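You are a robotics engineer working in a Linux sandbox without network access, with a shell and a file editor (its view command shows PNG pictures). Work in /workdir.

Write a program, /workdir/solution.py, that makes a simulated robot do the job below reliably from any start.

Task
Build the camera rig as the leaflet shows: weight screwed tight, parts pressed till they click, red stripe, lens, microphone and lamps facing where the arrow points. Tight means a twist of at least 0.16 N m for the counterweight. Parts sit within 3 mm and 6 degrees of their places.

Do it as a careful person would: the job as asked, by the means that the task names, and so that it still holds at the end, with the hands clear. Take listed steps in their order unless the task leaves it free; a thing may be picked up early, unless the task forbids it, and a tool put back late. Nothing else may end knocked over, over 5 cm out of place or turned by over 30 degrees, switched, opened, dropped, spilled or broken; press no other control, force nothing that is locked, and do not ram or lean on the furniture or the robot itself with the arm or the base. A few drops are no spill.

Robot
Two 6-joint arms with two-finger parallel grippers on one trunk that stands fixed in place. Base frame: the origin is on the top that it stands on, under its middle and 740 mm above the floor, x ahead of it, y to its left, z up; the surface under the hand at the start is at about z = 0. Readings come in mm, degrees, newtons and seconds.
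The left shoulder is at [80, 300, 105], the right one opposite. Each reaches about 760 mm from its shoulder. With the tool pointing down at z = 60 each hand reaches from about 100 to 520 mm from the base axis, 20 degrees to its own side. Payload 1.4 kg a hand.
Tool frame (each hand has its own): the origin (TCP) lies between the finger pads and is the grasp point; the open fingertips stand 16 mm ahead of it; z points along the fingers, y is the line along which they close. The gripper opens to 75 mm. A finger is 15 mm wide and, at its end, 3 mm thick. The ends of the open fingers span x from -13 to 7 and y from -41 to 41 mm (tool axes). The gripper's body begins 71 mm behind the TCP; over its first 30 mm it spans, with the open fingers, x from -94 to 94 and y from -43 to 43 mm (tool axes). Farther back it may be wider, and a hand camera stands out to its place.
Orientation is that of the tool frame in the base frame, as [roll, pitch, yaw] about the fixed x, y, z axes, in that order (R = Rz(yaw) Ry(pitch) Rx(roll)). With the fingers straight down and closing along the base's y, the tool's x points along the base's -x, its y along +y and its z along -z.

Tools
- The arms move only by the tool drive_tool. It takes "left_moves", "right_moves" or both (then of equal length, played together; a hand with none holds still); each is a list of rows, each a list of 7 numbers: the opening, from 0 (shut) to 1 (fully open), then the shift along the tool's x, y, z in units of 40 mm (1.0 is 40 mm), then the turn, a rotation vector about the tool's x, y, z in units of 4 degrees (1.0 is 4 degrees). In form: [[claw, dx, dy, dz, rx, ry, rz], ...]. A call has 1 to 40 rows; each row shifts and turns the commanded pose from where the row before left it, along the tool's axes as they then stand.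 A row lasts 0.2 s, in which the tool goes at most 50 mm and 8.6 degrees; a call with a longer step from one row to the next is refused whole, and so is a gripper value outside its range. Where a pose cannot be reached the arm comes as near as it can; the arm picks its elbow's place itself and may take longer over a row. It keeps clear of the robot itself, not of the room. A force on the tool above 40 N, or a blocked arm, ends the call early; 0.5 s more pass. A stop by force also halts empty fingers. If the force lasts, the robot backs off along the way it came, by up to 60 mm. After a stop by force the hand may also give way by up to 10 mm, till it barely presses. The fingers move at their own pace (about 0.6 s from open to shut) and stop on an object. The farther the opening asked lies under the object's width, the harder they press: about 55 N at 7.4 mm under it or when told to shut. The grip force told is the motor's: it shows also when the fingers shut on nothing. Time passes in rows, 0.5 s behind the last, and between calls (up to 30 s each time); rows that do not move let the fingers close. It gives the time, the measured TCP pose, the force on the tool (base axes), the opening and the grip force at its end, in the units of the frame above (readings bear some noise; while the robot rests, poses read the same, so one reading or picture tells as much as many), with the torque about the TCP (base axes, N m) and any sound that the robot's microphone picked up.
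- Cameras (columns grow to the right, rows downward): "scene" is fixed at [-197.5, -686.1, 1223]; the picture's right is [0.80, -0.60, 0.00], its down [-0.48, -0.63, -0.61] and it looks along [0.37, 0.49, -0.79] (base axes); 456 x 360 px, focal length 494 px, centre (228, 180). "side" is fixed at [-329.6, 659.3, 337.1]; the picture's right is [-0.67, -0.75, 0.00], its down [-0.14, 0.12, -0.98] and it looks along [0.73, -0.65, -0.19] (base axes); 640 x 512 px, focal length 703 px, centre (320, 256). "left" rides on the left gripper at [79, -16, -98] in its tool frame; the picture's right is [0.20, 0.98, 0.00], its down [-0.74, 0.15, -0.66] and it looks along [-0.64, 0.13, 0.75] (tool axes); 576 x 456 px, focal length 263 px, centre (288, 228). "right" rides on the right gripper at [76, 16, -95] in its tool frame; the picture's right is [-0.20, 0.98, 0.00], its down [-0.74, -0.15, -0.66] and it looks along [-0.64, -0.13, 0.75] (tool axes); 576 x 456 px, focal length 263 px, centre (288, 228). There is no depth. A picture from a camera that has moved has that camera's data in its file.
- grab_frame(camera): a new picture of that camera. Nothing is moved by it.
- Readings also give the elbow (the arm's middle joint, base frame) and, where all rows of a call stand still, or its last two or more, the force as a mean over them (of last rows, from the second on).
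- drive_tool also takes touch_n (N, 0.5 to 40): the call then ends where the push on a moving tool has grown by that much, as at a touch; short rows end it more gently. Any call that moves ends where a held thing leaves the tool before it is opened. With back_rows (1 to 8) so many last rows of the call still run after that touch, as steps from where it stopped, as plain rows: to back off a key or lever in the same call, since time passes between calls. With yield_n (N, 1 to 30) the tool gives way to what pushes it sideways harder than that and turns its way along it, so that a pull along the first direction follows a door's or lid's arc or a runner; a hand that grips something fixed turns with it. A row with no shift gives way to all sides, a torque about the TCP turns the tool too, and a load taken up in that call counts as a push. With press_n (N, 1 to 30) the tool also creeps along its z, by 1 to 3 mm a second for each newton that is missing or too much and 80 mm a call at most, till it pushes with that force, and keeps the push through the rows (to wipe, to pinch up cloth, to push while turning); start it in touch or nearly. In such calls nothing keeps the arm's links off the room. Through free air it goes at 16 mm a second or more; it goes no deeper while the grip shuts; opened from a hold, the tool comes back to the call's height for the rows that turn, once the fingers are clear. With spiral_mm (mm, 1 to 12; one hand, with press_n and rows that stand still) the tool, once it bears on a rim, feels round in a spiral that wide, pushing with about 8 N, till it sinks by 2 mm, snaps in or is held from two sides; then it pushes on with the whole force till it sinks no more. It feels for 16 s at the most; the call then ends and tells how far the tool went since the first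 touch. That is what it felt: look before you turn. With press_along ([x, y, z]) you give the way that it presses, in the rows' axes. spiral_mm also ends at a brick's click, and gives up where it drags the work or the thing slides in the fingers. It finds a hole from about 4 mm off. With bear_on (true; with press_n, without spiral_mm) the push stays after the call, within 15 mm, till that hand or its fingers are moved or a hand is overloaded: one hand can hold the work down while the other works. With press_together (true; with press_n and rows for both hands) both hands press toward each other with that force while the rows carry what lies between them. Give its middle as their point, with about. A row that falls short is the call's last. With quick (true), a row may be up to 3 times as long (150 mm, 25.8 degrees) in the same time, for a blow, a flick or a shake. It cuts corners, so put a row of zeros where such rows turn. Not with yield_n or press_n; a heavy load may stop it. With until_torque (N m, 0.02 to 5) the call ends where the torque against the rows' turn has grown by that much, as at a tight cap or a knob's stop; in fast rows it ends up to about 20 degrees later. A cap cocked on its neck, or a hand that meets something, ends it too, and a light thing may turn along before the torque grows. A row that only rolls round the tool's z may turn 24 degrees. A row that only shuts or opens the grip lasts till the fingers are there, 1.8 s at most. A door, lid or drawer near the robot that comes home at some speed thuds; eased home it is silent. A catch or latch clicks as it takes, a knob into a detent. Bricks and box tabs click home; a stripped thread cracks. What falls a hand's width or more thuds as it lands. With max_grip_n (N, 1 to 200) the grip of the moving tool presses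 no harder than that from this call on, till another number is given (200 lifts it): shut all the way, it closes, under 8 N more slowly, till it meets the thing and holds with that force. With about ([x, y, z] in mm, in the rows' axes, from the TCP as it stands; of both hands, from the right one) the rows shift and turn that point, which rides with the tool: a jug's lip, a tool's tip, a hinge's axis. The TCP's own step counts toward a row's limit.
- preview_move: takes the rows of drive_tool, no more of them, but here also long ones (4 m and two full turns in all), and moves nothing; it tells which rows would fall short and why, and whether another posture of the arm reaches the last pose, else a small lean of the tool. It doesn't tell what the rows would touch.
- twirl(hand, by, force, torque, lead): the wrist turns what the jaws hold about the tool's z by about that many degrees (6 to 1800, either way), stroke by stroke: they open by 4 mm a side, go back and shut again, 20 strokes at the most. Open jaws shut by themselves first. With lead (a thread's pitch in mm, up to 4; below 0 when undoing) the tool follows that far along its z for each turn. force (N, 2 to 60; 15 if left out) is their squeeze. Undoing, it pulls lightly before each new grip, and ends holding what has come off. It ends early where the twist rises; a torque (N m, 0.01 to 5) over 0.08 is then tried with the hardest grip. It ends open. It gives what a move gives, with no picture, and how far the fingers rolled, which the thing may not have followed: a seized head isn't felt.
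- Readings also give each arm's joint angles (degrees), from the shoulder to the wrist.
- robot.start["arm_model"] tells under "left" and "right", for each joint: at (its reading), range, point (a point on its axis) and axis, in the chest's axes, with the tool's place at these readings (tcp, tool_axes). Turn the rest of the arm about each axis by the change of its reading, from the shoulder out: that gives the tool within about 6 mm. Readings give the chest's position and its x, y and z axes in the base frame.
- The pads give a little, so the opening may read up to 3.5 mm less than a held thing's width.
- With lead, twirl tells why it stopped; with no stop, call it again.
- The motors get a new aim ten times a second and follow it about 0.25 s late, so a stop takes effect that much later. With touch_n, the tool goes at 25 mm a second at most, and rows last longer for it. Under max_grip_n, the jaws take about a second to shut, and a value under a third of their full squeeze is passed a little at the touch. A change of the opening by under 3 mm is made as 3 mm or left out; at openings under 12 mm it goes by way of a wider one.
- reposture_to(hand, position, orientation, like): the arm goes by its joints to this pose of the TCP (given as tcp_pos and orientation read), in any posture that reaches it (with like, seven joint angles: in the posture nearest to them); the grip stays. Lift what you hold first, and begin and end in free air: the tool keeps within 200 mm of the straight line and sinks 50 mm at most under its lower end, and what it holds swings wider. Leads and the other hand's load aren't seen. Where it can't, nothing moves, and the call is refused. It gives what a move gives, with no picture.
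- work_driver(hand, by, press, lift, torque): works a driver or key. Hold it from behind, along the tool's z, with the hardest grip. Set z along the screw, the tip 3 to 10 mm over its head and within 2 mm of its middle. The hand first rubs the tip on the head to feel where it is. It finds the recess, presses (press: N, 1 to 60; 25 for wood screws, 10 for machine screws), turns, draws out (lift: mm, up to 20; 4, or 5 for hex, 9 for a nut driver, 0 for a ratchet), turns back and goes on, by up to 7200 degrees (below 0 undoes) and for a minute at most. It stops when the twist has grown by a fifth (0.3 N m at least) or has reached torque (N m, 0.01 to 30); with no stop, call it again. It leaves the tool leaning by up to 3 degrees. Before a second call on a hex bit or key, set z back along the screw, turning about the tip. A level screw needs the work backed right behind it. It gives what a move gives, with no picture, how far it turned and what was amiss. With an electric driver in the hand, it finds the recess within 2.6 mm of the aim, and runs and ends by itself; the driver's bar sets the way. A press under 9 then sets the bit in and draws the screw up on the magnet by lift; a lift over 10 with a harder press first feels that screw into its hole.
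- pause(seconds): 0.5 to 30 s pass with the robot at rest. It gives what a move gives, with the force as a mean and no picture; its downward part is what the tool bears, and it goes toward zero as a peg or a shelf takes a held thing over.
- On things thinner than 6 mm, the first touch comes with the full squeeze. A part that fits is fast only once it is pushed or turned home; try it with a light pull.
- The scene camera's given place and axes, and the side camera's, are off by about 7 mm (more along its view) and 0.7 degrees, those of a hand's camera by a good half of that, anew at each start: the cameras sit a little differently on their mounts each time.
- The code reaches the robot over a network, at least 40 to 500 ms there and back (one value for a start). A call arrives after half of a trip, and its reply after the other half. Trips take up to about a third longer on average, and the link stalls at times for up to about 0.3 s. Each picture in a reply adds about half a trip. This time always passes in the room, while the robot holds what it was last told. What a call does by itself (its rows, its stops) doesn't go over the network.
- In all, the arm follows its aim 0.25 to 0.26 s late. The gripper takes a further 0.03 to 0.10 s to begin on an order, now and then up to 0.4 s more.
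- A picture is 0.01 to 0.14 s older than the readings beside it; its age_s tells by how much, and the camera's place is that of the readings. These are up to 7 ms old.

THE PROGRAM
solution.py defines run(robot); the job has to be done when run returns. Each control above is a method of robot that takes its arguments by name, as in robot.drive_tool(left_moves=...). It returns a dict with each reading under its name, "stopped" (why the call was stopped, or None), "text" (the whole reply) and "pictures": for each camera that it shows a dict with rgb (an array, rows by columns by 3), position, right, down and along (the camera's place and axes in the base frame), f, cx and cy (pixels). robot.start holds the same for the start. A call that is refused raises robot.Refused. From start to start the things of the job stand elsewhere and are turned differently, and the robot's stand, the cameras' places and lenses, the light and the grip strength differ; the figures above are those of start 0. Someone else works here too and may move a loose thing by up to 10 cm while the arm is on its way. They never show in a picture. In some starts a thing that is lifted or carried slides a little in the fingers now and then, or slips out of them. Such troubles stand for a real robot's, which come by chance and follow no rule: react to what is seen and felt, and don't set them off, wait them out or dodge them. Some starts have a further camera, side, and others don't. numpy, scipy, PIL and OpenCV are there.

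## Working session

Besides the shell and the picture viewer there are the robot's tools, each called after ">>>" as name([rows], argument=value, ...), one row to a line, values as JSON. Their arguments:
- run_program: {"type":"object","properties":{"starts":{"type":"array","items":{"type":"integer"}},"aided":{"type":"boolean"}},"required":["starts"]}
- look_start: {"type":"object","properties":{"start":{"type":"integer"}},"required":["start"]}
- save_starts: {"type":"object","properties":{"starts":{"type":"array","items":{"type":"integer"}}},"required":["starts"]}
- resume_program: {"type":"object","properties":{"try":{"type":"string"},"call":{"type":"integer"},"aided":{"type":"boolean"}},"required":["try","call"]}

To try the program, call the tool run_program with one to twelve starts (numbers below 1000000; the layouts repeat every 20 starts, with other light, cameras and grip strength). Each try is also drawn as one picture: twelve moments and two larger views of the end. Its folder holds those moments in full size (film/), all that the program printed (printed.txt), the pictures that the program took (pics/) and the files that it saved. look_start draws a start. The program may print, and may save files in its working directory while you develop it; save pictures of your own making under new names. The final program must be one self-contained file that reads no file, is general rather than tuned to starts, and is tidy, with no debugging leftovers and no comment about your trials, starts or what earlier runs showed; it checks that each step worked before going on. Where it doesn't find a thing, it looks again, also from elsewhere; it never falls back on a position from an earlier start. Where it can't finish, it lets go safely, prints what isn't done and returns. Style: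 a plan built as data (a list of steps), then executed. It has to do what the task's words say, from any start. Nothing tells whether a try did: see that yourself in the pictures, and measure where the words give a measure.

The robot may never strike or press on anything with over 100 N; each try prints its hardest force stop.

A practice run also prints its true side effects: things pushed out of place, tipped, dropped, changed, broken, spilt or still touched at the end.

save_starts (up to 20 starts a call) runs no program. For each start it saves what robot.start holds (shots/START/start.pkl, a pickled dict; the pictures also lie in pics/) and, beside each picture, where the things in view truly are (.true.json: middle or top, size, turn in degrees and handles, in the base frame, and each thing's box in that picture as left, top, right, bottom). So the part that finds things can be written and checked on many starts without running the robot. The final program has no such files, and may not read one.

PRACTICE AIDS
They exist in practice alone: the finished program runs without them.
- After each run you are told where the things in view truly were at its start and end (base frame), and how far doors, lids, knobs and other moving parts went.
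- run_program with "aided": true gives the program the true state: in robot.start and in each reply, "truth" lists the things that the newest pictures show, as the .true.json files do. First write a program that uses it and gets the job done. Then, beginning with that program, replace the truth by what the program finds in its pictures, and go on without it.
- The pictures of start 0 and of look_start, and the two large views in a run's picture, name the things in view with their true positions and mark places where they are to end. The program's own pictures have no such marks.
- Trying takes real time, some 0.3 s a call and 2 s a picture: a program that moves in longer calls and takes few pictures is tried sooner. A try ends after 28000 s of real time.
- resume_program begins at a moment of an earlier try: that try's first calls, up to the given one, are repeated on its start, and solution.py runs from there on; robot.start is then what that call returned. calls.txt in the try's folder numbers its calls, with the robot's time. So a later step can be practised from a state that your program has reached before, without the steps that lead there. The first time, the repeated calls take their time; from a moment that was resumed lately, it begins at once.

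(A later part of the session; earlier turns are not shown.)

```bash
cd /workdir && ls && wc -l src/*.py && cat build.sh && cat x6.py
```

```text
ba.py
both.sh
build.sh
build0.sh
cal.py
crop.py
devlib.py
dims.py
e1.py
e2.py
e3.py
e4.py
e5.py
e6.py
e7.py
e8.py
ed.py
fake.py
kin.py
lib0.py
lib1.py
load.py
mont.py
o1.txt
o1_prev.txt
o2.txt
o3.txt
pics
rec.py
rp.py
runs
sets.sh
shots
solution.py
src
src_v1
src_v2
src_v3
src_v4
src_v5
src_v6
start0
t1.py
t10.py
t11.py
t12.py
t13.py
t14.py
t15.py
t16.py
t17.py
t18.py
t19.py
t2.py
t20.py
t21.py
t22.py
t23.py
t24.py
t25.py
t26.py
t27.py
t28.py
t29.py
t3.py
t30.py
t31.py
t32.py
t33.py
t34.py
t35.py
t36.py
t37.py
t38.py
t39.py
t4.py
t40.py
t41.py
t42.py
t43.py
t44.py
t45.py
t46.py
t47.py
t48.py
t49.py
t5.py
t50.py
t51.py
t52.py
t53.py
t54.py
t56.py
t57.py
t58.py
t59.py
t6.py
t60.py
t61.py
t62.py
t63.py
t64.py
t65.py
t66.py
t67.py
t68.py
t69.py
t7.py
t70.py
t71.py
t72.py
t73.py
t74.py
t75.py
t76.py
t77.py
t78.py
t79.py
t8.py
t9.py
tr.sh
truthworld.py
v
vtools.py
x1.py
x2.py
x3.py
x4.py
x5.py
x6.py
x7.py
x8.py
   133 src/a_geometry.py
   171 src/b_shapes.py
   149 src/c_parts.py
   198 src/d_vision.py
   224 src/e_arm.py
   226 src/f_world.py
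   316 src/g_search.py
   210 src/h_planning.py
   139 src/i_motion.py
   204 src/j_eyes.py
   211 src/k_legs.py
   523 src/l_job.py
  2704 total
cat src/*.py devlib.py rec.py $@ > solution.py
def run(robot): dev_run(robot)
```

```bash
cd /workdir && cat src/l_job.py
```

```text
# ---------------------------------------------------------------- handling parts

SLOT_DEPTH, CHANNEL_DEPTH = 12.0, 44.0
# How far a part goes over its peg before it has to be pressed.
EASY_WAY = 5.5


class Handling:
    """Takes, carries, hands over and puts down bodies."""

    def __init__(self, robot):
        self.world, self.parts = World(robot), make_parts()
        self.hands = Hands(robot, self.world)
        self.eyes = Eyes(self.world, self.hands, self.parts)
        self.foot, self.board, self.stand = [self.new_body(kind) for kind in ('foot', 'board', 'stand')]

    def new_body(self, kind):
        return self.world.new_body(kind, self.parts[kind])

    def sunk(self, body):
        """How deep a loose filter stands in its stand or, higher up, in a lamp."""
        if body.name != 'filter' or body.held or body.place()[2, 2] < 0.9:
            return 0.0
        return SLOT_DEPTH if body.place()[2, 3] < 100 else CHANNEL_DEPTH

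    def mover(self, body):
        return Mover(self.world, body, self.sunk(body))

    def way_out(self, body, leg, tool):
        """How wide the fingers can open at a pose of the tool, and two poses on their way out from there."""
        room, narrow = Room(self.world, leg.arm, [body], alone=True), leg.arm.hand_balls(leg.grip.opening(0))
        stages, clear = room.ways_out(tool[None], narrow, leg.rises and (tool @ inv(leg.hold))[2, 2] > 0.96)
        return leg.grip.opening(min(clear[0] + 2, room.arm_clearance(leg.arm.solve(tool[None]), narrow)[0])), stages[:, 0]

    def back_off(self, body, leg):
        """Opens the fingers and takes the hand away from the body."""
        opening, stages = self.way_out(body, leg, leg.arm.place())
        self.hands.grip(leg.arm, opening)
        self.hands.line(leg.arm, stages[0], 7)
        self.hands.line(leg.arm, stages[1])

    def reach(self, body, leg):
        """Brings the open hand round the body, looking on the way. False if the body has moved too far for that."""
        arm, hands, planned = leg.arm, self.hands, body.place()
        arm.claw, stages = self.way_out(body, leg, planned @ leg.take)
        near, far = inv(planned) @ stages
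        hands.travel(arm, arm.solve(planned @ far))
        self.eyes.check([arm], [body])
        if body.part.stray(planned, body.place()) > 8:
            return False
        spare = (arm.claw - leg.grip.width) / 2
        hands.settle(arm, body.place() @ far, max(spare / 4, 0.8), 3)
        hands.line(arm, body.place() @ near, 2 + spare)
        hands.settle(arm, body.place() @ near, max(spare / 4, 1), 2)
        hands.settle(arm, body.place() @ leg.take, 1.2, 3)
        if leg.grip.dip:
            hands.line(arm, shifted(body.place() @ leg.take, -leg.grip.dip * EZ), 2)
        return True

    def pinch(self, body, leg):
        """Shuts the fingers on the body, which then lies square between them."""
        arm, arm.grip = leg.arm, leg.grip
        self.hands.grip(arm, 0, max_grip_n=200)
        if not max(leg.grip.width - 5, 1) < arm.opening < leg.grip.width + 3:
            missed = Setback(f'the fingers shut to {arm.opening:.1f} mm on the {body.name}')
            self.world.doubt(body)
            self.back_off(body, leg)
            raise missed
        T, point, axis = inv(arm.place()) @ body.place(), leg.hold[:3, 3], leg.hold[:3, 1]
        T = turned(T, turn_between(T[:3, :3] @ axis, EY), apply(T, point))
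        self.world.put(body, shifted(T, -apply(T, point)[1] * EY), IN_HAND, arm)

    def lift(self, body, depth):
        """Draws a held body straight up out of that depth, and clear."""
        arm, start = body.parent, body.parent.place()
        if depth:
            self.hands.shift(arm, (depth + 2) * EZ)
        self.hands.line(arm, arm.eased(shifted(start, (depth + LIFT) * EZ)), 8)
        self.eyes.check([arm], [body])

    def take(self, body, leg):
        depth = self.sunk(body)
        self.hands.make_way(leg.arm)
        if self.reach(body, leg):
            self.pinch(body, leg)
            self.lift(body, depth)

    def hand_over(self, body, leg):
        giver = leg.arm
        self.hands.make_way(giver)
        self.hands.travel(giver, giver.solve(leg.place @ leg.hold))
        self.eyes.check(self.eyes.join(giver, apply(body.place(), body.part.skin.points[::3]), [giver.place()]), [body])
        if leg.suits(body) and self.reach(body, leg.next):
            self.pinch(body, leg.next)
            self.hands.grip(giver, leg.grip.opening(6))
            self.hands.line(giver, giver.place() @ pose(-BACK_OFF * EZ))
            self.hands.park(giver)
            self.eyes.check([leg.next.arm], [body])

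    def hover(self, body, base, T, height):
        """The tool's pose that has the held body at a height over the pose T on a base."""
        return shifted(base.place() @ T, height * EZ) @ inv(body.T)

    def height(self, body, base, T):
        return (inv(base.place() @ T) @ body.place())[2, 3]

    def line_up(self, body, leg, base, T, depth):
        """Carries the held body to just over a place on a base and lines it up by the sight of both hands.

        Returns the arms that watch, or nothing if the body has slid too far in the fingers on the way."""
        arm, hands, root = leg.arm, self.hands, self.stand if base is self.stand else self.foot
        hands.make_way(arm)
        hands.travel(arm, arm.solve(arm.eased(self.hover(body, base, T, depth + LIFT))))
        points = body.part.skin.points[::3]
        points = apply(base.place() @ T, points[points[:, 2] < 45] * (0.5, 1, 1) + (0, 0, depth))
        tool = self.hover(body, base, T, 0)
        arms = self.eyes.join(arm, points, [tool, self.way_out(body, leg, tool)[1][1]])
        self.eyes.check(arms, [root, body])
        for _ in range(3):
            if not leg.suits(body) or gap(tool, self.hover(body, base, T, 0))[0] > 12:
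                break
            hands.settle(arm, self.hover(body, base, T, depth + 4), 1.5, 3, body.T[:3, 3])
            self.eyes.check(arms, [body])
            if gap(arm.place(), self.hover(body, base, T, depth + 4))[0] < 3:
                return arms
        return None

    def over_rim(self, body, base, T, depth):
        return self.world.clicked() or self.height(body, base, T) < depth - 0.65 * EASY_WAY

    def enter(self, body, base, T, depth, arms):
        """Gets a lined up body over the rim of its peg or slot: straight down, or else by feeling round."""
        arm, hands, world = body.parent, self.hands, self.world
        hands.settle(arm, self.hover(body, base, T, depth + 2), 0.7, 6, body.T[:3, 3])
        hands.shift(arm, (depth - 7 - self.height(body, base, T)) * EZ, 1.5)
        if not self.over_rim(body, base, T, depth):
            hands.shift(arm, 2 * EZ)
            hands.feel_round(arm)
            world.loosen(body, IN_HAND)
            self.eyes.check(arms, [body])
        level = pose(body.place()[:3, 3], (base.place() @ T)[:3, :3])
        if gap(body.place(), level)[1] > 2 and self.over_rim(body, base, T, depth) and not world.clicked():
            hands.line(arm, level @ inv(body.T))

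    def slide_in(self, body, base, T, depth, arms):
        """Lets a lined up filter down into a slot, to its bottom."""
        self.enter(body, base, T, depth, arms)
        if self.over_rim(body, base, T, depth):
            self.hands.push(body.parent, body.place()[:3, 3], 10, self.height(body, base, T) + 5)
        if self.height(body, base, T) > 4:
            self.withdraw(body, base, T, depth, 'did not go into its slot')

    def press_on_top(self, body):
        """Presses on a body's crown with shut fingers, until it clicks."""
        hands = self.hands
        arm, tool, tip = fingertip_pose(self.world, body)
        hands.make_way(arm)
        arm.claw, tool = 0, inv(body.place()) @ tool
        hands.travel(arm, arm.solve(shifted(body.place() @ tool, LIFT * EZ)))
        self.eyes.check([arm], [self.foot])
        hands.settle(arm, shifted(body.place() @ tool, 5 * EZ), 1, 4, tip)
        hands.push(arm, apply(arm.place(), tip), 34, 22, self.world.clicked)
        hands.line(arm, shifted(body.place() @ tool, LIFT * EZ))

    def withdraw(self, body, base, T, depth, why):
        self.lift(body, max(depth - self.height(body, base, T), 0))
        raise Miss(f'the {body.name} {why}')

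    def let_go(self, body, leg, base, T):
        self.world.put(body, T, play(body) if base else FLAT, base)
        self.back_off(body, leg)

    def put_down(self, body, leg):
        arm, hands = leg.arm, self.hands
        if leg.depth:
            T = inv(self.stand.place()) @ leg.place
            arms = self.line_up(body, leg, self.stand, T, leg.depth)
            if not arms:
                return
            self.slide_in(body, self.stand, T, leg.depth, arms)
            self.let_go(body, leg, self.stand, T)
        else:
            hands.make_way(arm)
            hands.travel(arm, arm.solve(arm.eased(shifted(leg.place, LIFT * EZ) @ inv(body.T))))
            self.eyes.check([arm], [body])
            if not leg.suits(body):
                return
            hands.settle(arm, shifted(leg.place, 5 * EZ) @ inv(body.T), 2, 2, body.T[:3, 3])
            hands.shift(arm, (leg.place[2, 3] - 2.5 - body.place()[2, 3]) * EZ, 2)
            self.let_go(body, leg, None, body.part.settled(leg.place))
        self.eyes.check([arm], [body])


# ---------------------------------------------------------------- the job


class Step:
    """One line of the plan. A part goes onto an earlier one, at a seat in that one's frame, this deep."""

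    def __init__(self, action, name, kind=None, onto=None, seat=(0, 0, 0), depth=0.0):
        self.action, self.name, self.kind, self.onto = action, name, kind, onto
        self.seat, self.depth = pose(seat), depth


PLAN = [
    Step('find', 'parts'),
    Step('mount', 'counterweight', 'weight', 'foot', (0, 62, 23), 8.0),
    Step('tighten', 'counterweight', 'weight', 'foot', (0, 62, 17)),
    Step('press', 'column', 'column', 'foot', (0, -15, 17), 18.3),
    Step('press', 'cross rail', 'rail', 'column', (0, 0, 99.7), 10.0),
    Step('press', 'camera', 'camera', 'cross rail', (0, 0, 16.1), 8.4),
    Step('press', 'microphone', 'microphone', 'camera', (0, -0.4, 65.4), 8.1),
    Step('press', 'first lamp', 'lamp', 'cross rail', (115, 0, 16.1), 11.7),
    Step('press', 'second lamp', 'lamp', 'cross rail', (-115, 0, 16.1), 11.7),
    Step('slide', 'first filter', 'filter', 'first lamp', (0, -6.7, 43.8), CHANNEL_DEPTH),
    Step('slide', 'second filter', 'filter', 'second lamp', (0, -6.7, 43.8), CHANNEL_DEPTH),
    Step('inspect', 'rig'),
]
TRIES = 8
CAUTIONS = (6, 1, -4)
THREAD_PITCH = 1.5
# Degrees: a step in turning the counterweight, and how far it runs before the end of its thread is near.
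TURN_STEP, FREE_TURN = 5, 1320
# The twist (N m) that is read, with the wrist's friction in it, when the counterweight is well tight.
TIGHT = 0.36


class Job(Handling):
    """Carries out the plan. Each action is a method that takes its step, and raises a setback if it did not work."""

    def __init__(self, robot):
        super().__init__(robot)
        self.fitted, self.done, self.screwed = {'foot': self.foot}, [], 0

    def todo(self):
        return [step for step in PLAN if step not in self.done]

    def loose(self):
        return [body for body in self.world.bodies if len(body.part.grasps) and body not in self.fitted.values()]

    def site(self):
        """The box on the table that the rail will stand over."""
        return self.foot.place() @ pose((0, -15, 0)), (-140, -15, 0), (140, 15, 100)

    def seat(self, step):
        return self.fitted[step.onto].place() @ step.seat

    def find(self, step):
        world, eyes = self.world, self.eyes
        for arm in world.arms if not eyes.rounds else ():
            self.hands.follow(arm, [arm.joints(), HOME, mirrored(arm, PARKED)])
        views = eyes.look_round()
        eyes.calibrate(views, self.foot, self.board)
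        if not self.foot.found:
            raise Miss('the foot and its board were not found')
        for slot in SLOTS:
            world.put(self.new_body('filter'), pose(slot), spread((1.5, 1.5, 0.3), 1), self.stand)
        for kind in ('leaflet', 'laundry tub', 'towel tub', 'napkin tub'):
            eyes.find(self.new_body(kind), views)
        eyes.find(self.stand, views)
        for kind in ('column', 'rail', 'camera', 'lamp', 'lamp', 'microphone', 'weight'):
            eyes.find(self.new_body(kind), views)
        for body in self.loose():
            if not body.found and body.name != 'filter':
                eyes.find(body, views)
            if not body.found:
                world.doubt(body)

    def tidying(self, step):
        """A body that is in the hand or on the site for no reason, with a leg that puts it aside; or None."""
        others = [body for body in self.loose() if body.found and body.name not in (step.kind, 'filter')]
        if step.kind == 'rail' and not any(map(self.world.held_by, self.world.arms)):
            T, low, high = self.site()
            points = [apply(inv(T) @ body.place(), body.part.balls[:, :3]) for body in others]
            others = [body for body, p in zip(others, points) if np.maximum(low - p, p - high)[:, :2].max(1).min() < 12]
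        else:
            others = [body for body in others if body.held]
        for body in others:
            mover = self.mover(body)
            leg = mover.leg(mover.aside(self.site()))
            if np.isfinite(leg.cost):
                return body, leg
        return None

    def free_slots(self, body):
        """The empty slots of the stand, if the body is a filter."""
        places = [self.stand.place() @ pose(slot) for slot in SLOTS if self.stand.found]
        others = [other.place()[:3, 3] for other in self.loose() if other is not body and other.found]
        places = [T for T in places if all(norm(T[:3, 3] - p) > 10 for p in others)]
        return Target(places, SLOT_DEPTH) if body.name == 'filter' else None

    def next_leg(self, step, depth):
        """The body to use for a step, and its next leg. It only goes close by the tubs if it has to."""
        bodies, seat = [body for body in self.loose() if body.name == step.kind], Target([self.seat(step)], depth)
        usable = [body for body in bodies if body.held] or [body for body in bodies if body.found]
        for self.world.caution in CAUTIONS if usable else ():
            legs = [self.mover(body).towards(seat, self.site(), self.free_slots(body)) for body in usable]
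            if np.isfinite(cheapest(*legs).cost):
                return min(zip(usable, legs), key=lambda option: option[1].cost)
        for body in bodies:
            self.world.doubt(body)
        raise Setback(f'no way was found to bring the {step.name}' if usable else f'the {step.name} was not found')

    def fetch(self, step, rim=0.0):
        """Brings a step's part to just over its seat and the rim there. Returns it, its last leg and who watches."""
        for _ in range(16):
            body, leg = self.tidying(step) or self.next_leg(step, step.depth + rim + 2)
            self.world.rename(body, leg.like)
            if body.parent is not leg.arm:
                self.take(body, leg)
                if body.held and gap(inv(body.T), leg.hold)[0] > 14:
                    self.put_away(body)
            if not leg.suits(body):
                continue
            if leg.next:
                self.hand_over(body, leg)
            elif not leg.last:
                self.put_down(body, leg)
            else:
                arms = self.line_up(body, leg, self.fitted[step.onto], step.seat, step.depth + rim)
                if arms:
                    self.world.heard = ''
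                    return body, leg, arms
        raise Setback(f'the {step.name} could not be brought to its seat')

    def leave(self, step, body, leg, arms, height=0.0):
        """Lets go of a part at its seat or, if it has not clicked, at this height; and sees that it stays there."""
        world, base = self.world, self.fitted[step.onto]
        T, self.fitted[step.name] = shifted(step.seat, 0 if world.clicked() else height * EZ), body
        world.loosen(self.foot, FLAT / 2)
        self.let_go(body, leg, base, T)
        views = self.eyes.check(arms, [self.foot])
        if world.clicked():
            return
        if height and (not self.eyes.follow(body, views, LEANING) or body.part.stray(body.T, T) > 9):
            self.lose(body, f'the {step.name} did not stay on its peg')
        if not height:
            self.verify(step.name, views)

    def verify(self, name, views):
        if not self.eyes.sits(self.fitted[name], views):
            self.world.doubt(self.fitted[name])
            raise Setback(f'the {name} was not seen at its seat')

    def lose(self, body, why):
        """Takes a part to be loose again, and not known to be where it was."""
        self.world.put(body, body.place(), LEANING)
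        self.world.doubt(body)
        raise Setback(why)

    def mount(self, step):
        """Sets the counterweight onto its stud, down to where the thread begins."""
        if step.name not in self.fitted:
            body, leg, arms = self.fetch(step)
            self.enter(body, self.foot, step.seat, step.depth, arms)
            if not self.over_rim(body, self.foot, step.seat, step.depth):
                self.withdraw(body, self.foot, step.seat, step.depth, 'did not go over its stud')
            self.screwed = 0
            self.leave(step, body, leg, arms)

    def longest_stroke(self, body):
        """The leg whose hand can turn the counterweight farthest, and its poses on the way in the weight's frame."""
        grasp, best = np.argmin(body.part.grasps[:, 2, 2] + 0.01 * body.part.costs), (None, [])
        turns = np.array([pose(R=rot(EZ, -yaw)) @ body.part.grasps[grasp] for yaw in range(0, 720, TURN_STEP)])
        for arm in self.world.arms:
            tools = arm.eased(body.place() @ turns)
            q = arm.solve(tools)
            room = Room(self.world, arm, [body], alone=True).arm_clearance(q, arm.hand_balls(60))
            runs, count = ndimage.label((arm.margin(q) > 3) & (tools[:, 2, 2] < -0.998) & (room > 2))
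            best = max([best] + [(arm, turns[runs == k + 1]) for k in range(count)], key=lambda run: len(run[1]))
        arm, turns = best
        if len(turns) < 6:
            raise Setback('there is no room to turn the counterweight')
        return Leg(0, arm, body.part, grasp, np.eye(4), turns[0]), turns[:41]

    def stroke(self, arm, tools):
        """Turns the gripped counterweight through poses of the tool: briskly while it runs free, then step by step.

        Returns the last pose reached, and whether the twist has risen there and holds against a little more."""
        def reached():
            return int(np.argmin([gap(arm.place(), T)[1] for T in tools]))

        def holds(goal):
            return self.hands.drive(arm, [goal])[f'{arm.name}_moment'][2] > TIGHT

        brisk = tools[1:1 + max(FREE_TURN - self.screwed, 0) // TURN_STEP]
        if len(brisk) and not self.hands.drive(arm, brisk, until_torque=TIGHT)['stopped'] and len(brisk) == len(tools) - 1:
            return reached(), False
        for goal in tools[reached() + 1:]:
            if holds(goal) and holds(turned(arm.place(), rot(EZ, -1), arm.place()[:3, 3])):
                return reached(), True
        return reached(), False

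    def tighten(self, step):
        """Screws the counterweight down, stroke by stroke. If it resists early, it has to do so in three grips."""
        body, hands = self.fitted[step.name], self.hands
        leg, turns = self.longest_stroke(body)
        arm, resisted, limit = leg.arm, 0, self.screwed + 2 * FREE_TURN
        hands.make_way(arm)
        if not self.reach(body, leg):
            raise Setback('the counterweight has moved')
        while resisted < 3 and self.screwed < limit:
            hands.grip(arm, 0)
            if abs(arm.opening - leg.grip.width) > 3:
                break
            reached, tight = self.stroke(arm, arm.eased(shifted(body.place(), -0.5 * EZ) @ turns))
            self.screwed += TURN_STEP * max(reached, 1)
            resisted = (resisted + (3 if self.screwed > FREE_TURN else 1)) * tight
            body.T[2, 3] = max(body.T[2, 3] - THREAD_PITCH * TURN_STEP * reached / 360, step.seat[2, 3])
            hands.grip(arm, 60)
            if resisted < 3:
                hands.drive(arm, arm.eased(body.place() @ turns[reached::-1]))
                hands.settle(arm, arm.eased(body.place() @ turns[0]), 1.5, 2)
        self.back_off(body, leg)
        self.world.loosen(self.foot, FLAT)
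        self.eyes.check([arm], [self.foot])
        if resisted < 3:
            self.world.doubt(body)
            raise Setback('the counterweight did not get tight')
        self.world.put(body, step.seat, SEATED, self.foot)
        body.tight = True

    def press(self, step):
        """Sets a part onto its peg and presses it home: in the hand if that has it over the peg, or else on its top."""
        world, base = self.world, self.fitted[step.onto]
        if step.name not in self.fitted:
            body, leg, arms = self.fetch(step)
            self.enter(body, base, step.seat, step.depth, arms)
            if self.over_rim(body, base, step.seat, step.depth) and norm(leg.grip.point[:2]) < 20:
                self.hands.push(leg.arm, self.seat(step)[:3, 3], 34, self.height(body, base, step.seat) + 10, world.clicked)
            if not world.clicked():
                self.eyes.check(arms, [body])
                if not self.over_rim(body, base, step.seat, step.depth) or body.part.stray(body.place(), self.seat(step)) > 22:
                    self.withdraw(body, base, step.seat, step.depth, 'did not go over its peg')
            self.leave(step, body, leg, arms, step.depth - EASY_WAY)
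        body = self.fitted[step.name]
        if not world.clicked():
            self.press_on_top(body)
        if not world.clicked():
            self.lose(body, f'the {step.name} did not click')
        world.put(body, step.seat, play(body), base)

    def slide(self, step):
        if step.name not in self.fitted:
            body, leg, arms = self.fetch(step, 8)
            self.slide_in(body, self.fitted[step.onto], step.seat, step.depth, arms)
            self.leave(step, body, leg, arms)

    def inspect(self, step):
        """Looks the rig over from both sides, and takes the hands clear."""
        world, views = self.world, []
        points = np.array([body.middle() for body in self.fitted.values()])
        for arm in world.arms:
            self.hands.make_way(arm)
            if self.eyes.go_to(arm, self.eyes.viewpoints(arm, points, EX, Room(world, arm))[:9:3]):
                views.append(self.eyes.view(arm))
            self.hands.park(arm)
        for name, body in self.fitted.items():
            if not body.tight:
                self.verify(name, views)

    def recover(self):
        """Finds everything afresh, and takes up again the steps of parts that have come off."""
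        steps = [step for step in self.todo() if step.onto in self.fitted]
        for arm in self.world.arms:
            self.hands.rise(arm)
        self.eyes.look_again(lambda body: self.seat(steps[0]) if steps and steps[0].kind == body.name and self.foot.found else None)
        for name, body in list(self.fitted.items()):
            if body.parent is None and body is not self.foot:
                del self.fitted[name]
                self.done = [step for step in self.done if step.name != name]
        if not self.foot.found:
            raise Setback('the foot was not found')

    def put_away(self, body, anyhow=False):
        """Puts a held body down on a free place. A filter goes into its stand or, unless anyhow, stays in the hand."""
        mover, slots = self.mover(body), self.free_slots(body)
        leg = mover.leg(slots) if slots and not anyhow else mover.away(self.site(), slots)
        if np.isfinite(leg.cost):
            self.world.rename(body, leg.like)
            self.put_down(body, leg)

    def retire(self):
        """Puts down whatever is held and takes the hands clear."""
        for arm in self.world.arms:
            for _ in range(3):
                try:
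                    if self.world.held_by(arm):
                        self.put_away(self.world.held_by(arm), True)
                    self.hands.rise(arm)
                    self.hands.park(arm)
                except (Setback, self.world.robot.Refused) as setback:
                    print(f'While leaving off: {setback}.')

    def work(self):
        """Goes through the plan. After every other miss the part in hand is put down, and everything is found afresh."""
        setbacks, unsure, afresh = self.world.setbacks, False, False
        while self.todo() and setbacks.count(self.todo()[0]) < TRIES:
            try:
                for body in [body for body in self.loose() if body.held and afresh]:
                    self.put_away(body)
                if unsure or self.world.doubted:
                    self.recover()
                step, unsure, afresh = self.todo()[0], False, False
                getattr(self, step.action)(step)
                self.done.append(step)
                self.world.mishaps.clear()
            except (Setback, self.world.robot.Refused) as setback:
                print(f'Setback: {setback}.')
                setbacks.append(self.todo()[0])
                self.world.mishaps += self.world.goals.items()
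                afresh = isinstance(setback, Miss) and not afresh and setbacks.count(setbacks[-1]) % 2 == 0
                unsure = bool(self.done) and (afresh or not isinstance(setback, Miss))
            self.world.goals.clear()
        self.retire()
        for step in self.todo():
            print(f'Not done: {step.action} the {step.name}.')


def run(robot):
    Job(robot).work()
```

```bash
cd /workdir && cat src/j_eyes.py src/f_world.py
```

```text
# ---------------------------------------------------------------- looking

# Joint angles of the left arm, high above the table, from which its camera sees all of its half.
SURVEY = ((0, -10, 80, 90, 0, 0), (-45, 5, 70, 70, 40, -45), (-50, 5, 65, 60, 5, 105), (-60, -15, 80, 90, -15, 105),
          (-65, -15, 95, 80, -35, 105), (5, -10, 75, 90, 25, 95), (30, -30, 95, 80, 15, 70),
          (40, -15, 85, 90, 0, 85), (15, 0, 70, 88, 0, -60))
FLAT = spread((2, 2, 0.15), (0.08, 0.08, 1.5))
LEANING = spread(2.5, 3)
IN_HAND = spread((1.5, 0.6, 1.5), (1, 2, 1))
SLID = spread((10, 0.5, 14), (0.7, 12, 0.7))
SEATED = spread(0.3, (0.25, 0.25, 1.5))
SHIFTED = spread((10, 10, 0.5), (0.5, 0.5, 10))
# A line of sight, in a hand camera's frame, that is clear of the fingers.
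SIGHT = unit((0, -0.42, 1))


def play(body):
    """How far a part may be off its seat: the tall, slim ones can lean."""
    return spread(0.4, 1.5) if body.name in ('lamp', 'filter') else SEATED


class Eyes:
    """Finds the bodies with the hands' cameras and keeps the world's estimate up to date."""

    def __init__(self, world, hands, parts):
        self.world, self.hands, self.parts, self.rounds = world, hands, parts, 0

    def view(self, arm, ignored=()):
        """A new view, with its camera placed by all that it shows but the ignored bodies."""
        world = self.world
        view = world.snap(arm)
        for _ in range(2 if world.known() else 0):
            feet = [body for body in world.known() if body.name == 'foot' and body not in ignored]
            shown = world.fit(view, feet, ignored)
            if sum(length * (share - 0.7) for length, share in shown.values()) >= 0:
                break
            world.unsettle(arm, spread(3, 1.2))
        return view

    def follow(self, body, views, deviations):
        """Brings a body's pose up to date, in case it has slid in the fingers or been shifted. False if it is gone."""
        T, finder = body.place(), Finder(self.world, views, body)
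        found, length, share = finder.near(T, freedom(T, body.parent.place() if body.held else pose(body.middle()), deviations))
        if (length < 25 or share < 0.8) and finder.denies(found):
            return False
        if body.part.stray(T, found) > 2.5:
            self.world.put(body, body.T @ inv(T) @ found, IN_HAND if body.held else np.minimum(deviations, LEANING), body.parent)
        return True

    def sits(self, body, views):
        """False if the views show that a body is gone from its place on another, or stands proud of it."""
        T, finder = body.place(), Finder(self.world, views, body)
        found, length, share = finder.near(T, freedom(T, pose(body.middle()), spread(4, 3)))
        return found[2, 3] < T[2, 3] + 4 if length > 40 and share > 0.8 else not finder.denies(T)

    def check(self, arms, bodies):
        """Looks with these arms at bodies that may have moved, and raises a setback if any loose body is gone."""
        world = self.world
        views = [self.view(arm, [body for body in bodies if body.held]) for arm in arms]
        gone = [body for body in bodies if not body.held and not self.follow(body, views, SHIFTED)]
        for body in (body for body in bodies if body.held):
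            self.follow(body, views, SLID if body.parent in arms else 2 * IN_HAND)
        for view in views:
            gone += [body for body, (length, share) in world.fit(view).items()
                     if length > 25 and share < 0.35 and body.parent is None and body.name != 'board'
                     and body not in bodies and not self.follow(body, views, SHIFTED)]
        for body in gone:
            world.doubt(body)
        if gone:
            raise Setback(f'the {gone[0].name} is not where it was')
        return views

    def viewpoints(self, arm, points, line, room):
        """Joint angles, the best first, from which a camera sees the points, about along a line."""
        world, chance, count = self.world, self.world.chance(), 20000
        cameras = np.tile(np.eye(4), (count, 1, 1))
        cameras[:, :3, :3] = Rotation.from_quat(chance.normal(size=(count, 4))).as_matrix()
        ways, distances = cameras[:, :3, :3] @ SIGHT, chance.uniform(150, 330, count)
        cameras[:, :3, 3] = points.mean(0) - distances[:, None] * ways
        q = arm.solve(cameras @ inv(arm.mount))
        costs = distances / 150 - ways[:, 2] + 2 * np.linalg.norm(cross(ways, line), axis=1)
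        index = np.flatnonzero((arm.margin(q) > 5) & (ways[:, 2] < -0.1) & (ways[:, 2] > -0.85))
        if len(index):
            index = index[room.arm_clearance(q[index], self.hands.burden(arm, 30)) > 20]
        index = index[np.argsort(costs[index])[:120]]
        balls, scene = world.other(arm).balls(), [(body.shape, body.place()) for body in world.known()]
        for k in index:
            eye = cameras[k, :3, 3]
            along = unit(points - eye) @ (balls[:, :3] - eye).T
            hidden = (((balls[:, :3] - eye) ** 2).sum(1) - along ** 2 < (balls[:, 3] + 8) ** 2).any(1)
            depth = cast(points - eye, [(shape, shifted(T, -eye)) for shape, T in scene])[0]
            own = np.r_[arm.link_balls(q[k]), carried(arm.tool_at(q[k]), WRIST_BALLS)]
            costs[k] += 6 * (hidden | (depth < 0.85)).mean() + max(80 - apart(own, balls), 0) / 30
        return q[index[np.argsort(costs[index])]]

    def go_to(self, arm, stations):
        """Takes the arm to the first of these joint angles that there is a clear way to. False if there is none."""
        for q in stations:
            try:
                corners = Room(self.world, arm).route(q, self.hands.burden(arm, 30), [(120, 0)])
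            except Setback:
                continue
            self.hands.follow(arm, corners)
            return True
        return False

    def join(self, worker, points, tools):
        """Brings the other arm's camera to watch points, clear of the worker's coming poses. Returns who sees them."""
        helper = self.world.other(worker)
        helper.claw, room = 0, Room(self.world, helper)
        for q in worker.solve(np.array(tools)):
            room.add_arm(worker, q)
        stations = self.viewpoints(helper, points, worker.place()[:3, 1], room)
        return [worker, helper] if self.go_to(helper, stations[:9:3]) else [worker]

    def look_round(self, places=()):
        """Views of the whole table, each time from a little elsewhere, and more of these places on it."""
        world, hands, views, chance = self.world, self.hands, [], np.random.default_rng(self.rounds)
        ring = np.array([rot(EZ, yaw) @ (70, 0, 25) for yaw in range(0, 360, 30)])
        for arm in world.arms:
            hands.make_way(arm)
            arm.claw, room, held = 0, Room(world, arm), world.held_by(arm)
            if held:
                self.follow(held, [self.view(arm, [held])], SLID)
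            room.add(pose(), (-900, -900, 0), (900, 900, 100), 0)
            stations = mirrored(arm, SURVEY)
            if self.rounds:
                stations += chance.normal(0, (6, 2, 2, 2, 6, 8), stations.shape)
                stations = stations[(arm.margin(stations) > 0) & (room.arm_clearance(stations, hands.burden(arm, 30)) > 15)]
            extra = [self.viewpoints(arm, ring + place * (1, 1, 0), line, room)[:2] for place in places for line in (EX, EY) if not held]
            for options in [*stations[:, None], *extra]:
                if self.go_to(arm, options):
                    views.append(self.view(arm, world.doubted))
            hands.park(arm)
        self.rounds += 1
        self.place_cameras(views)
        return views

    def place_cameras(self, views):
        for view in views:
            self.world.mount_camera(view)

    def calibrate(self, views, foot, board):
        """Learns the arms' errors from views of the foot, and then of the board too."""
        world, standing = self.world, [arm.reading for arm in self.world.arms]
        prior = world.cov.copy()

        def in_view(view):
            return view.sees(view.project(apply(inv(view.T) @ foot.T, foot.shape.points))).mean()

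        finder = Finder(world, views, foot)
        guesses = (finder.upright(site, 1)[0] for _, site in itertools.islice(finder.sites(), 3))
        for guess in (T @ pose(R=rot(EZ, yaw)) for T in guesses for yaw in (0, 90, 180, 270, 30, 60, 120, 150)):
            world.put(foot, guess, spread((15, 15, 0.1), (0.05, 0.05, 4)))
            clear = sorted((view for view in views if in_view(view) > 0.35), key=in_view, reverse=True)
            shares = [world.fit(view, [foot]).get(foot, (0, 0))[1] for view in clear]
            if shares and np.median(shares) > 0.8:
                self.place_cameras(views)
                self.find(foot, views)
                if self.find(board, views):
                    break
            world.cov, foot.T = prior.copy(), None
            for arm in world.arms:
                arm.errors[:] = 0
        for view in sorted(views, key=in_view, reverse=True) if foot.found else ():
            world.fit(view, [foot])
        for arm, reading in zip(world.arms, standing):
            world.stand(arm, reading)
        self.place_cameras(views)

    def find(self, body, views, guesses=()):
        """Searches the views for a body, with all that is on it, and tries the guesses too. True if it is there."""
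        part, solids = body.part, self.world.solids(body)
        if len(solids) > len(part.shape.solids):
            body.part = Part(solids)
        found = Finder(self.world, views, body).search(guesses)
        body.part = part
        if found:
            self.world.put(body, found[0], FLAT if found[1] else LEANING)
        return bool(found)

    def look_again(self, seat):
        """Checks each body in new views and searches for those in doubt, which may also have come to lie at a seat."""
        world = self.world
        views = self.look_round([T[:3, 3] for T in world.doubted.values() if T is not None])
        for body in [body for body in world.bodies if body.part.exact and body.name != 'board']:
            if body.parent is None:
                if not body.found or body in world.doubted or not self.follow(body, views, SHIFTED):
                    guesses, body.T = [T for T in (body.T, seat(body)) if T is not None], None
                    self.find(body, views, guesses)
            elif body.found and not body.held and not body.tight:
                self.review(body, views)
        world.doubted.clear()

    def review(self, body, views):
        """Takes a body that is on another to be loose, if it is found askew there, or gone from there and elsewhere."""
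        T, parent, place, sits = body.T, body.parent, body.place(), self.sits(body, views)
        if body in self.world.doubted or not sits:
            body.T = None
            stray = body.part.stray(place, body.T) if self.find(body, views, [place]) else np.inf
            if np.isinf(stray) or (sits and stray > 40) or (stray < 12 and abs((body.T - place)[2, 3]) < 3.5):
                self.world.put(body, T, play(body), parent)


# ---------------------------------------------------------------- where everything is


class Body:
    """One thing. Its pose T is given in its parent's frame: the base, a hand or another body."""

    def __init__(self, name, part):
        self.name, self.part = name, part
        self.T = self.parent = self.slots = None
        self.tight = False

    @property
    def shape(self):
        return self.part.shape

    @property
    def found(self):
        return self.T is not None and (self.parent.found if isinstance(self.parent, Body) else True)

    @property
    def held(self):
        return isinstance(self.parent, Arm)

    def correct(self, step):
        if self.T is not None:
            self.T = nudged(self.T, step)

    def place(self):
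        return self.T if self.parent is None else self.parent.place() @ self.T

    def middle(self):
        return apply(self.place(), self.shape.middle)

    def jacobian(self, size):
        J = np.zeros((6, size)) if self.parent is None else adjoint(inv(self.T)) @ self.parent.jacobian(size)
        J[:, self.slots] += np.eye(6)
        return J


class World:
    """A joint estimate (a Kalman filter) of the arms' errors and the bodies' poses."""

    def __init__(self, robot):
        self.robot, self.heard, self.setbacks = robot, '', []
        # Extra room (mm) round things that are only roughly known; each arm's latest goal; (arm, goal) at setbacks.
        self.caution, self.goals, self.mishaps = 0, {}, []
        self.members, self.bodies, self.doubted, self.cov = [], [], {}, np.zeros((0, 0))
        self.arms = [self.add(Arm(name, robot.start), Arm.SPREAD) for name in ('left', 'right')]
        for arm in self.arms:
            J = arm.jacobian(len(self.cov))[:3]
            self.cov = self.posterior(J.T @ J / 3.0 ** 2)

    def add(self, member, deviations):
        size = len(self.cov)
        member.slots = np.arange(size, size + len(deviations))
        self.cov = np.pad(self.cov, (0, len(deviations)))
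        self.cov[member.slots, member.slots] = np.square(deviations)
        self.members.append(member)
        return member

    def new_body(self, name, part):
        self.bodies.append(self.add(Body(name, part), np.zeros(6)))
        return self.bodies[-1]

    def chance(self):
        """Random numbers that are the same each time, so that plans hold, until a setback calls for other ones."""
        return np.random.default_rng(len(self.setbacks))

    def known(self):
        return [body for body in self.bodies if body.found]

    def doubt(self, body):
        """Marks a body as one to be searched for, with where it was last thought to be."""
        self.doubted[body] = body.place() if body.found else None

    def clicked(self):
        return 'snap' in self.heard or 'click' in self.heard

    def other(self, arm):
        return self.arms[1 - self.arms.index(arm)]

    def held_by(self, arm):
        return next((body for body in self.known() if body.parent is arm), None)

    def solids(self, body):
        """The solids of a body and of all that is on it, in its frame."""
        riders = [other for other in self.bodies if other.parent is body]
        return body.shape.solids + [solid.moved(rider.T) for rider in riders for solid in self.solids(rider)]

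    def put(self, body, T, deviations, parent=None):
        """Sets a body's pose afresh; the deviations are along and about its parent's axes."""
        body.T, body.parent = T, parent
        self.cov[body.slots], self.cov[:, body.slots] = 0, 0
        self.loosen(body, deviations)

    def rename(self, body, like):
        """Describes a symmetric body by a like pose."""
        A = adjoint(inv(like))
        body.T = body.T @ like
        self.cov[body.slots] = A @ self.cov[body.slots]
        self.cov[:, body.slots] = self.cov[:, body.slots] @ A.T

    def loosen(self, body, deviations):
        """Allows for a body having moved; in a hand it turns about the pads."""
        frame = pose() if body.held else pose(body.T[:3, 3])
        self.cov[np.ix_(body.slots, body.slots)] += freedom(body.T, frame, deviations)

    def unsettle(self, arm, deviations):
        """Allows for an arm being bent by more than the model tells."""
        rest = arm.slots[Arm.REST]
        self.cov[rest, rest] += np.square(deviations)

    def posterior(self, information):
        cov = np.linalg.solve(np.eye(len(self.cov)) + self.cov @ information, self.cov)
        return (cov + cov.T) / 2

    def read(self, reply):
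        self.heard += str(reply.get('heard', ''))
        for arm in self.arms:
            self.stand(arm, tool_reading(reply, arm.name))
            arm.opening = reply[f'{arm.name}_opening']

    def stand(self, arm, reading):
        """Takes the arm to stand at this reading. Its leftover error fades as it moves."""
        distance, angle = gap(arm.reading, reading)
        keep, rest = np.exp(-distance / 250 - angle / 40 - 0.003), arm.slots[Arm.REST]
        arm.reading = reading
        arm.errors[Arm.REST] *= keep
        self.cov[rest] *= keep
        self.cov[:, rest] *= keep
        self.cov[rest, rest] += (1 - keep ** 2) * Arm.REST_SPREAD ** 2

    def snap(self, arm):
        """A new view from a hand's camera."""
        reply = self.robot.grab_frame(camera=arm.name)
        self.heard += str(reply.get('heard', ''))
        view = View(reply['pictures'][arm.name])
        view.arm, view.reading, view.opening = arm, arm.reading, arm.opening
        view.robot = np.concatenate([arm.link_balls(arm.joints())[:-3]] + [a.balls() for a in self.arms if a is not arm])
        self.mount_camera(view)
        return view

    def mount_camera(self, view):
        """Places a view's camera as now estimated, and blinds it where the robot shows."""
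        arm = view.arm
        view.T = arm.place(view.reading) @ arm.mount
        doubt = np.sqrt(self.cov.diagonal()[arm.slots[Arm.MOUNT]][:3].max())
        view.hide([apply(inv(arm.mount), piece) for piece in finger_outlines(view.opening)],
                  carried(inv(view.T), view.robot), int(3 + 3 * doubt))

    def links(self, arm, bodies):
        """Each body's pose in the arm's camera, and its step for a step of each unknown."""
        size, back = len(self.cov), inv(arm.place() @ arm.mount)
        camera = adjoint(inv(arm.mount)) @ arm.jacobian(size)
        camera[:, arm.slots[Arm.MOUNT]] += np.eye(6)
        seen = [back @ body.place() for body in bodies]
        return seen, [body.jacobian(size) - adjoint(inv(T)) @ camera for body, T in zip(bodies, seen)]

    def shift(self, step):
        for member in self.members:
            member.correct(step[member.slots])

    def hints(self, view, bodies):
        """Searches by colour for bodies whose outline is too uncertain to be matched at once.

        Returns a step of the unknowns that fits what it found, and the information to start from."""
        size, known = len(self.cov), self.known()
        information, pull = np.zeros((size, size)), np.zeros(size)
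        seen, links = self.links(view.arm, known)
        scene = [(body.shape, T) for body, T in zip(known, seen)]
        for body in bodies:
            k, cov = known.index(body), self.posterior(information)
            outline, doubt = Outline(view, scene, k), links[k] @ cov @ links[k].T
            if outline.weight.sum() > 10 and outline.doubt(view, seen[k], doubt) > 3:
                others = [(b.part, T) for b, T in zip(known, seen) if b is not body and b.name != 'board']
                expected = nudged(seen[k], links[k] @ cov @ pull)
                found = Silhouettes([view], [np.eye(4)], others).around(body.part, expected, doubt)
                weight = np.diag(spread(2.5, np.degrees(2.5 / body.shape.radius)) ** -2)
                information += links[k].T @ weight @ links[k]
                pull += links[k].T @ weight @ difference(seen[k], found)
        return self.posterior(information) @ pull, information

    def fit(self, view, doubtful=(), ignored=()):
        """Updates the estimate by the edges in a view, unless they disagree with it.

        Returns for each body how much of its outline should show, and what share of that does."""
        arm, bodies, size = view.arm, self.known(), len(self.cov)
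        self.stand(arm, view.reading)
        moved, information = self.hints(view, doubtful)
        self.shift(moved)
        shown, fitting = {}, {body: body not in ignored for body in bodies}
        for stage, least_blur in enumerate((1.6, 1.2, 0.9, 0.7, 0.7)):
            seen, links = self.links(arm, bodies)
            scene = [(body.shape, T) for body, T in zip(bodies, seen)]
            cov, outlines, blurs = self.posterior(information), {}, {}
            for k, body in enumerate(bodies):
                outline = Outline(view, scene, k) if body.part.exact and body not in ignored else None
                if outline and outline.weight.sum() > 2:
                    doubt = outline.doubt(view, seen[k], links[k] @ cov @ links[k].T)
                    blurs[k] = np.clip(1.5 * doubt, least_blur, 6 / (1 + stage))
                    outline.match(view, int(1.5 + 2.6 * blurs[k]))
                    outlines[k] = outline
            for _ in range(3):
                information, pull = np.zeros((size, size)), np.zeros(size)
                for k, outline in outlines.items():
                    if fitting[bodies[k]]:
                        H, g = outline.evidence(view, seen[k], blurs[k], bodies[k].shape.radius)
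                        information += links[k].T @ H @ links[k]
                        pull += links[k].T @ g
                step = self.posterior(information) @ (pull + information @ moved) - moved
                self.shift(step)
                moved += step
                seen = [nudged(T, link @ step) for T, link in zip(seen, links)]
            shown = {bodies[k]: outline.support(view, seen[k]) for k, outline in outlines.items()}
            if stage >= 2:
                fitting.update({body: share > 0.5 for body, (_, share) in shown.items()})
            if stage >= 3 and max(blurs.values(), default=0) < 0.8:
                break
        if sum(length * (share - 0.6) for length, share in shown.values()) > 0:
            self.cov = self.posterior(information)
        else:
            self.shift(-moved)
        view.T = arm.place() @ arm.mount
        return shown
```

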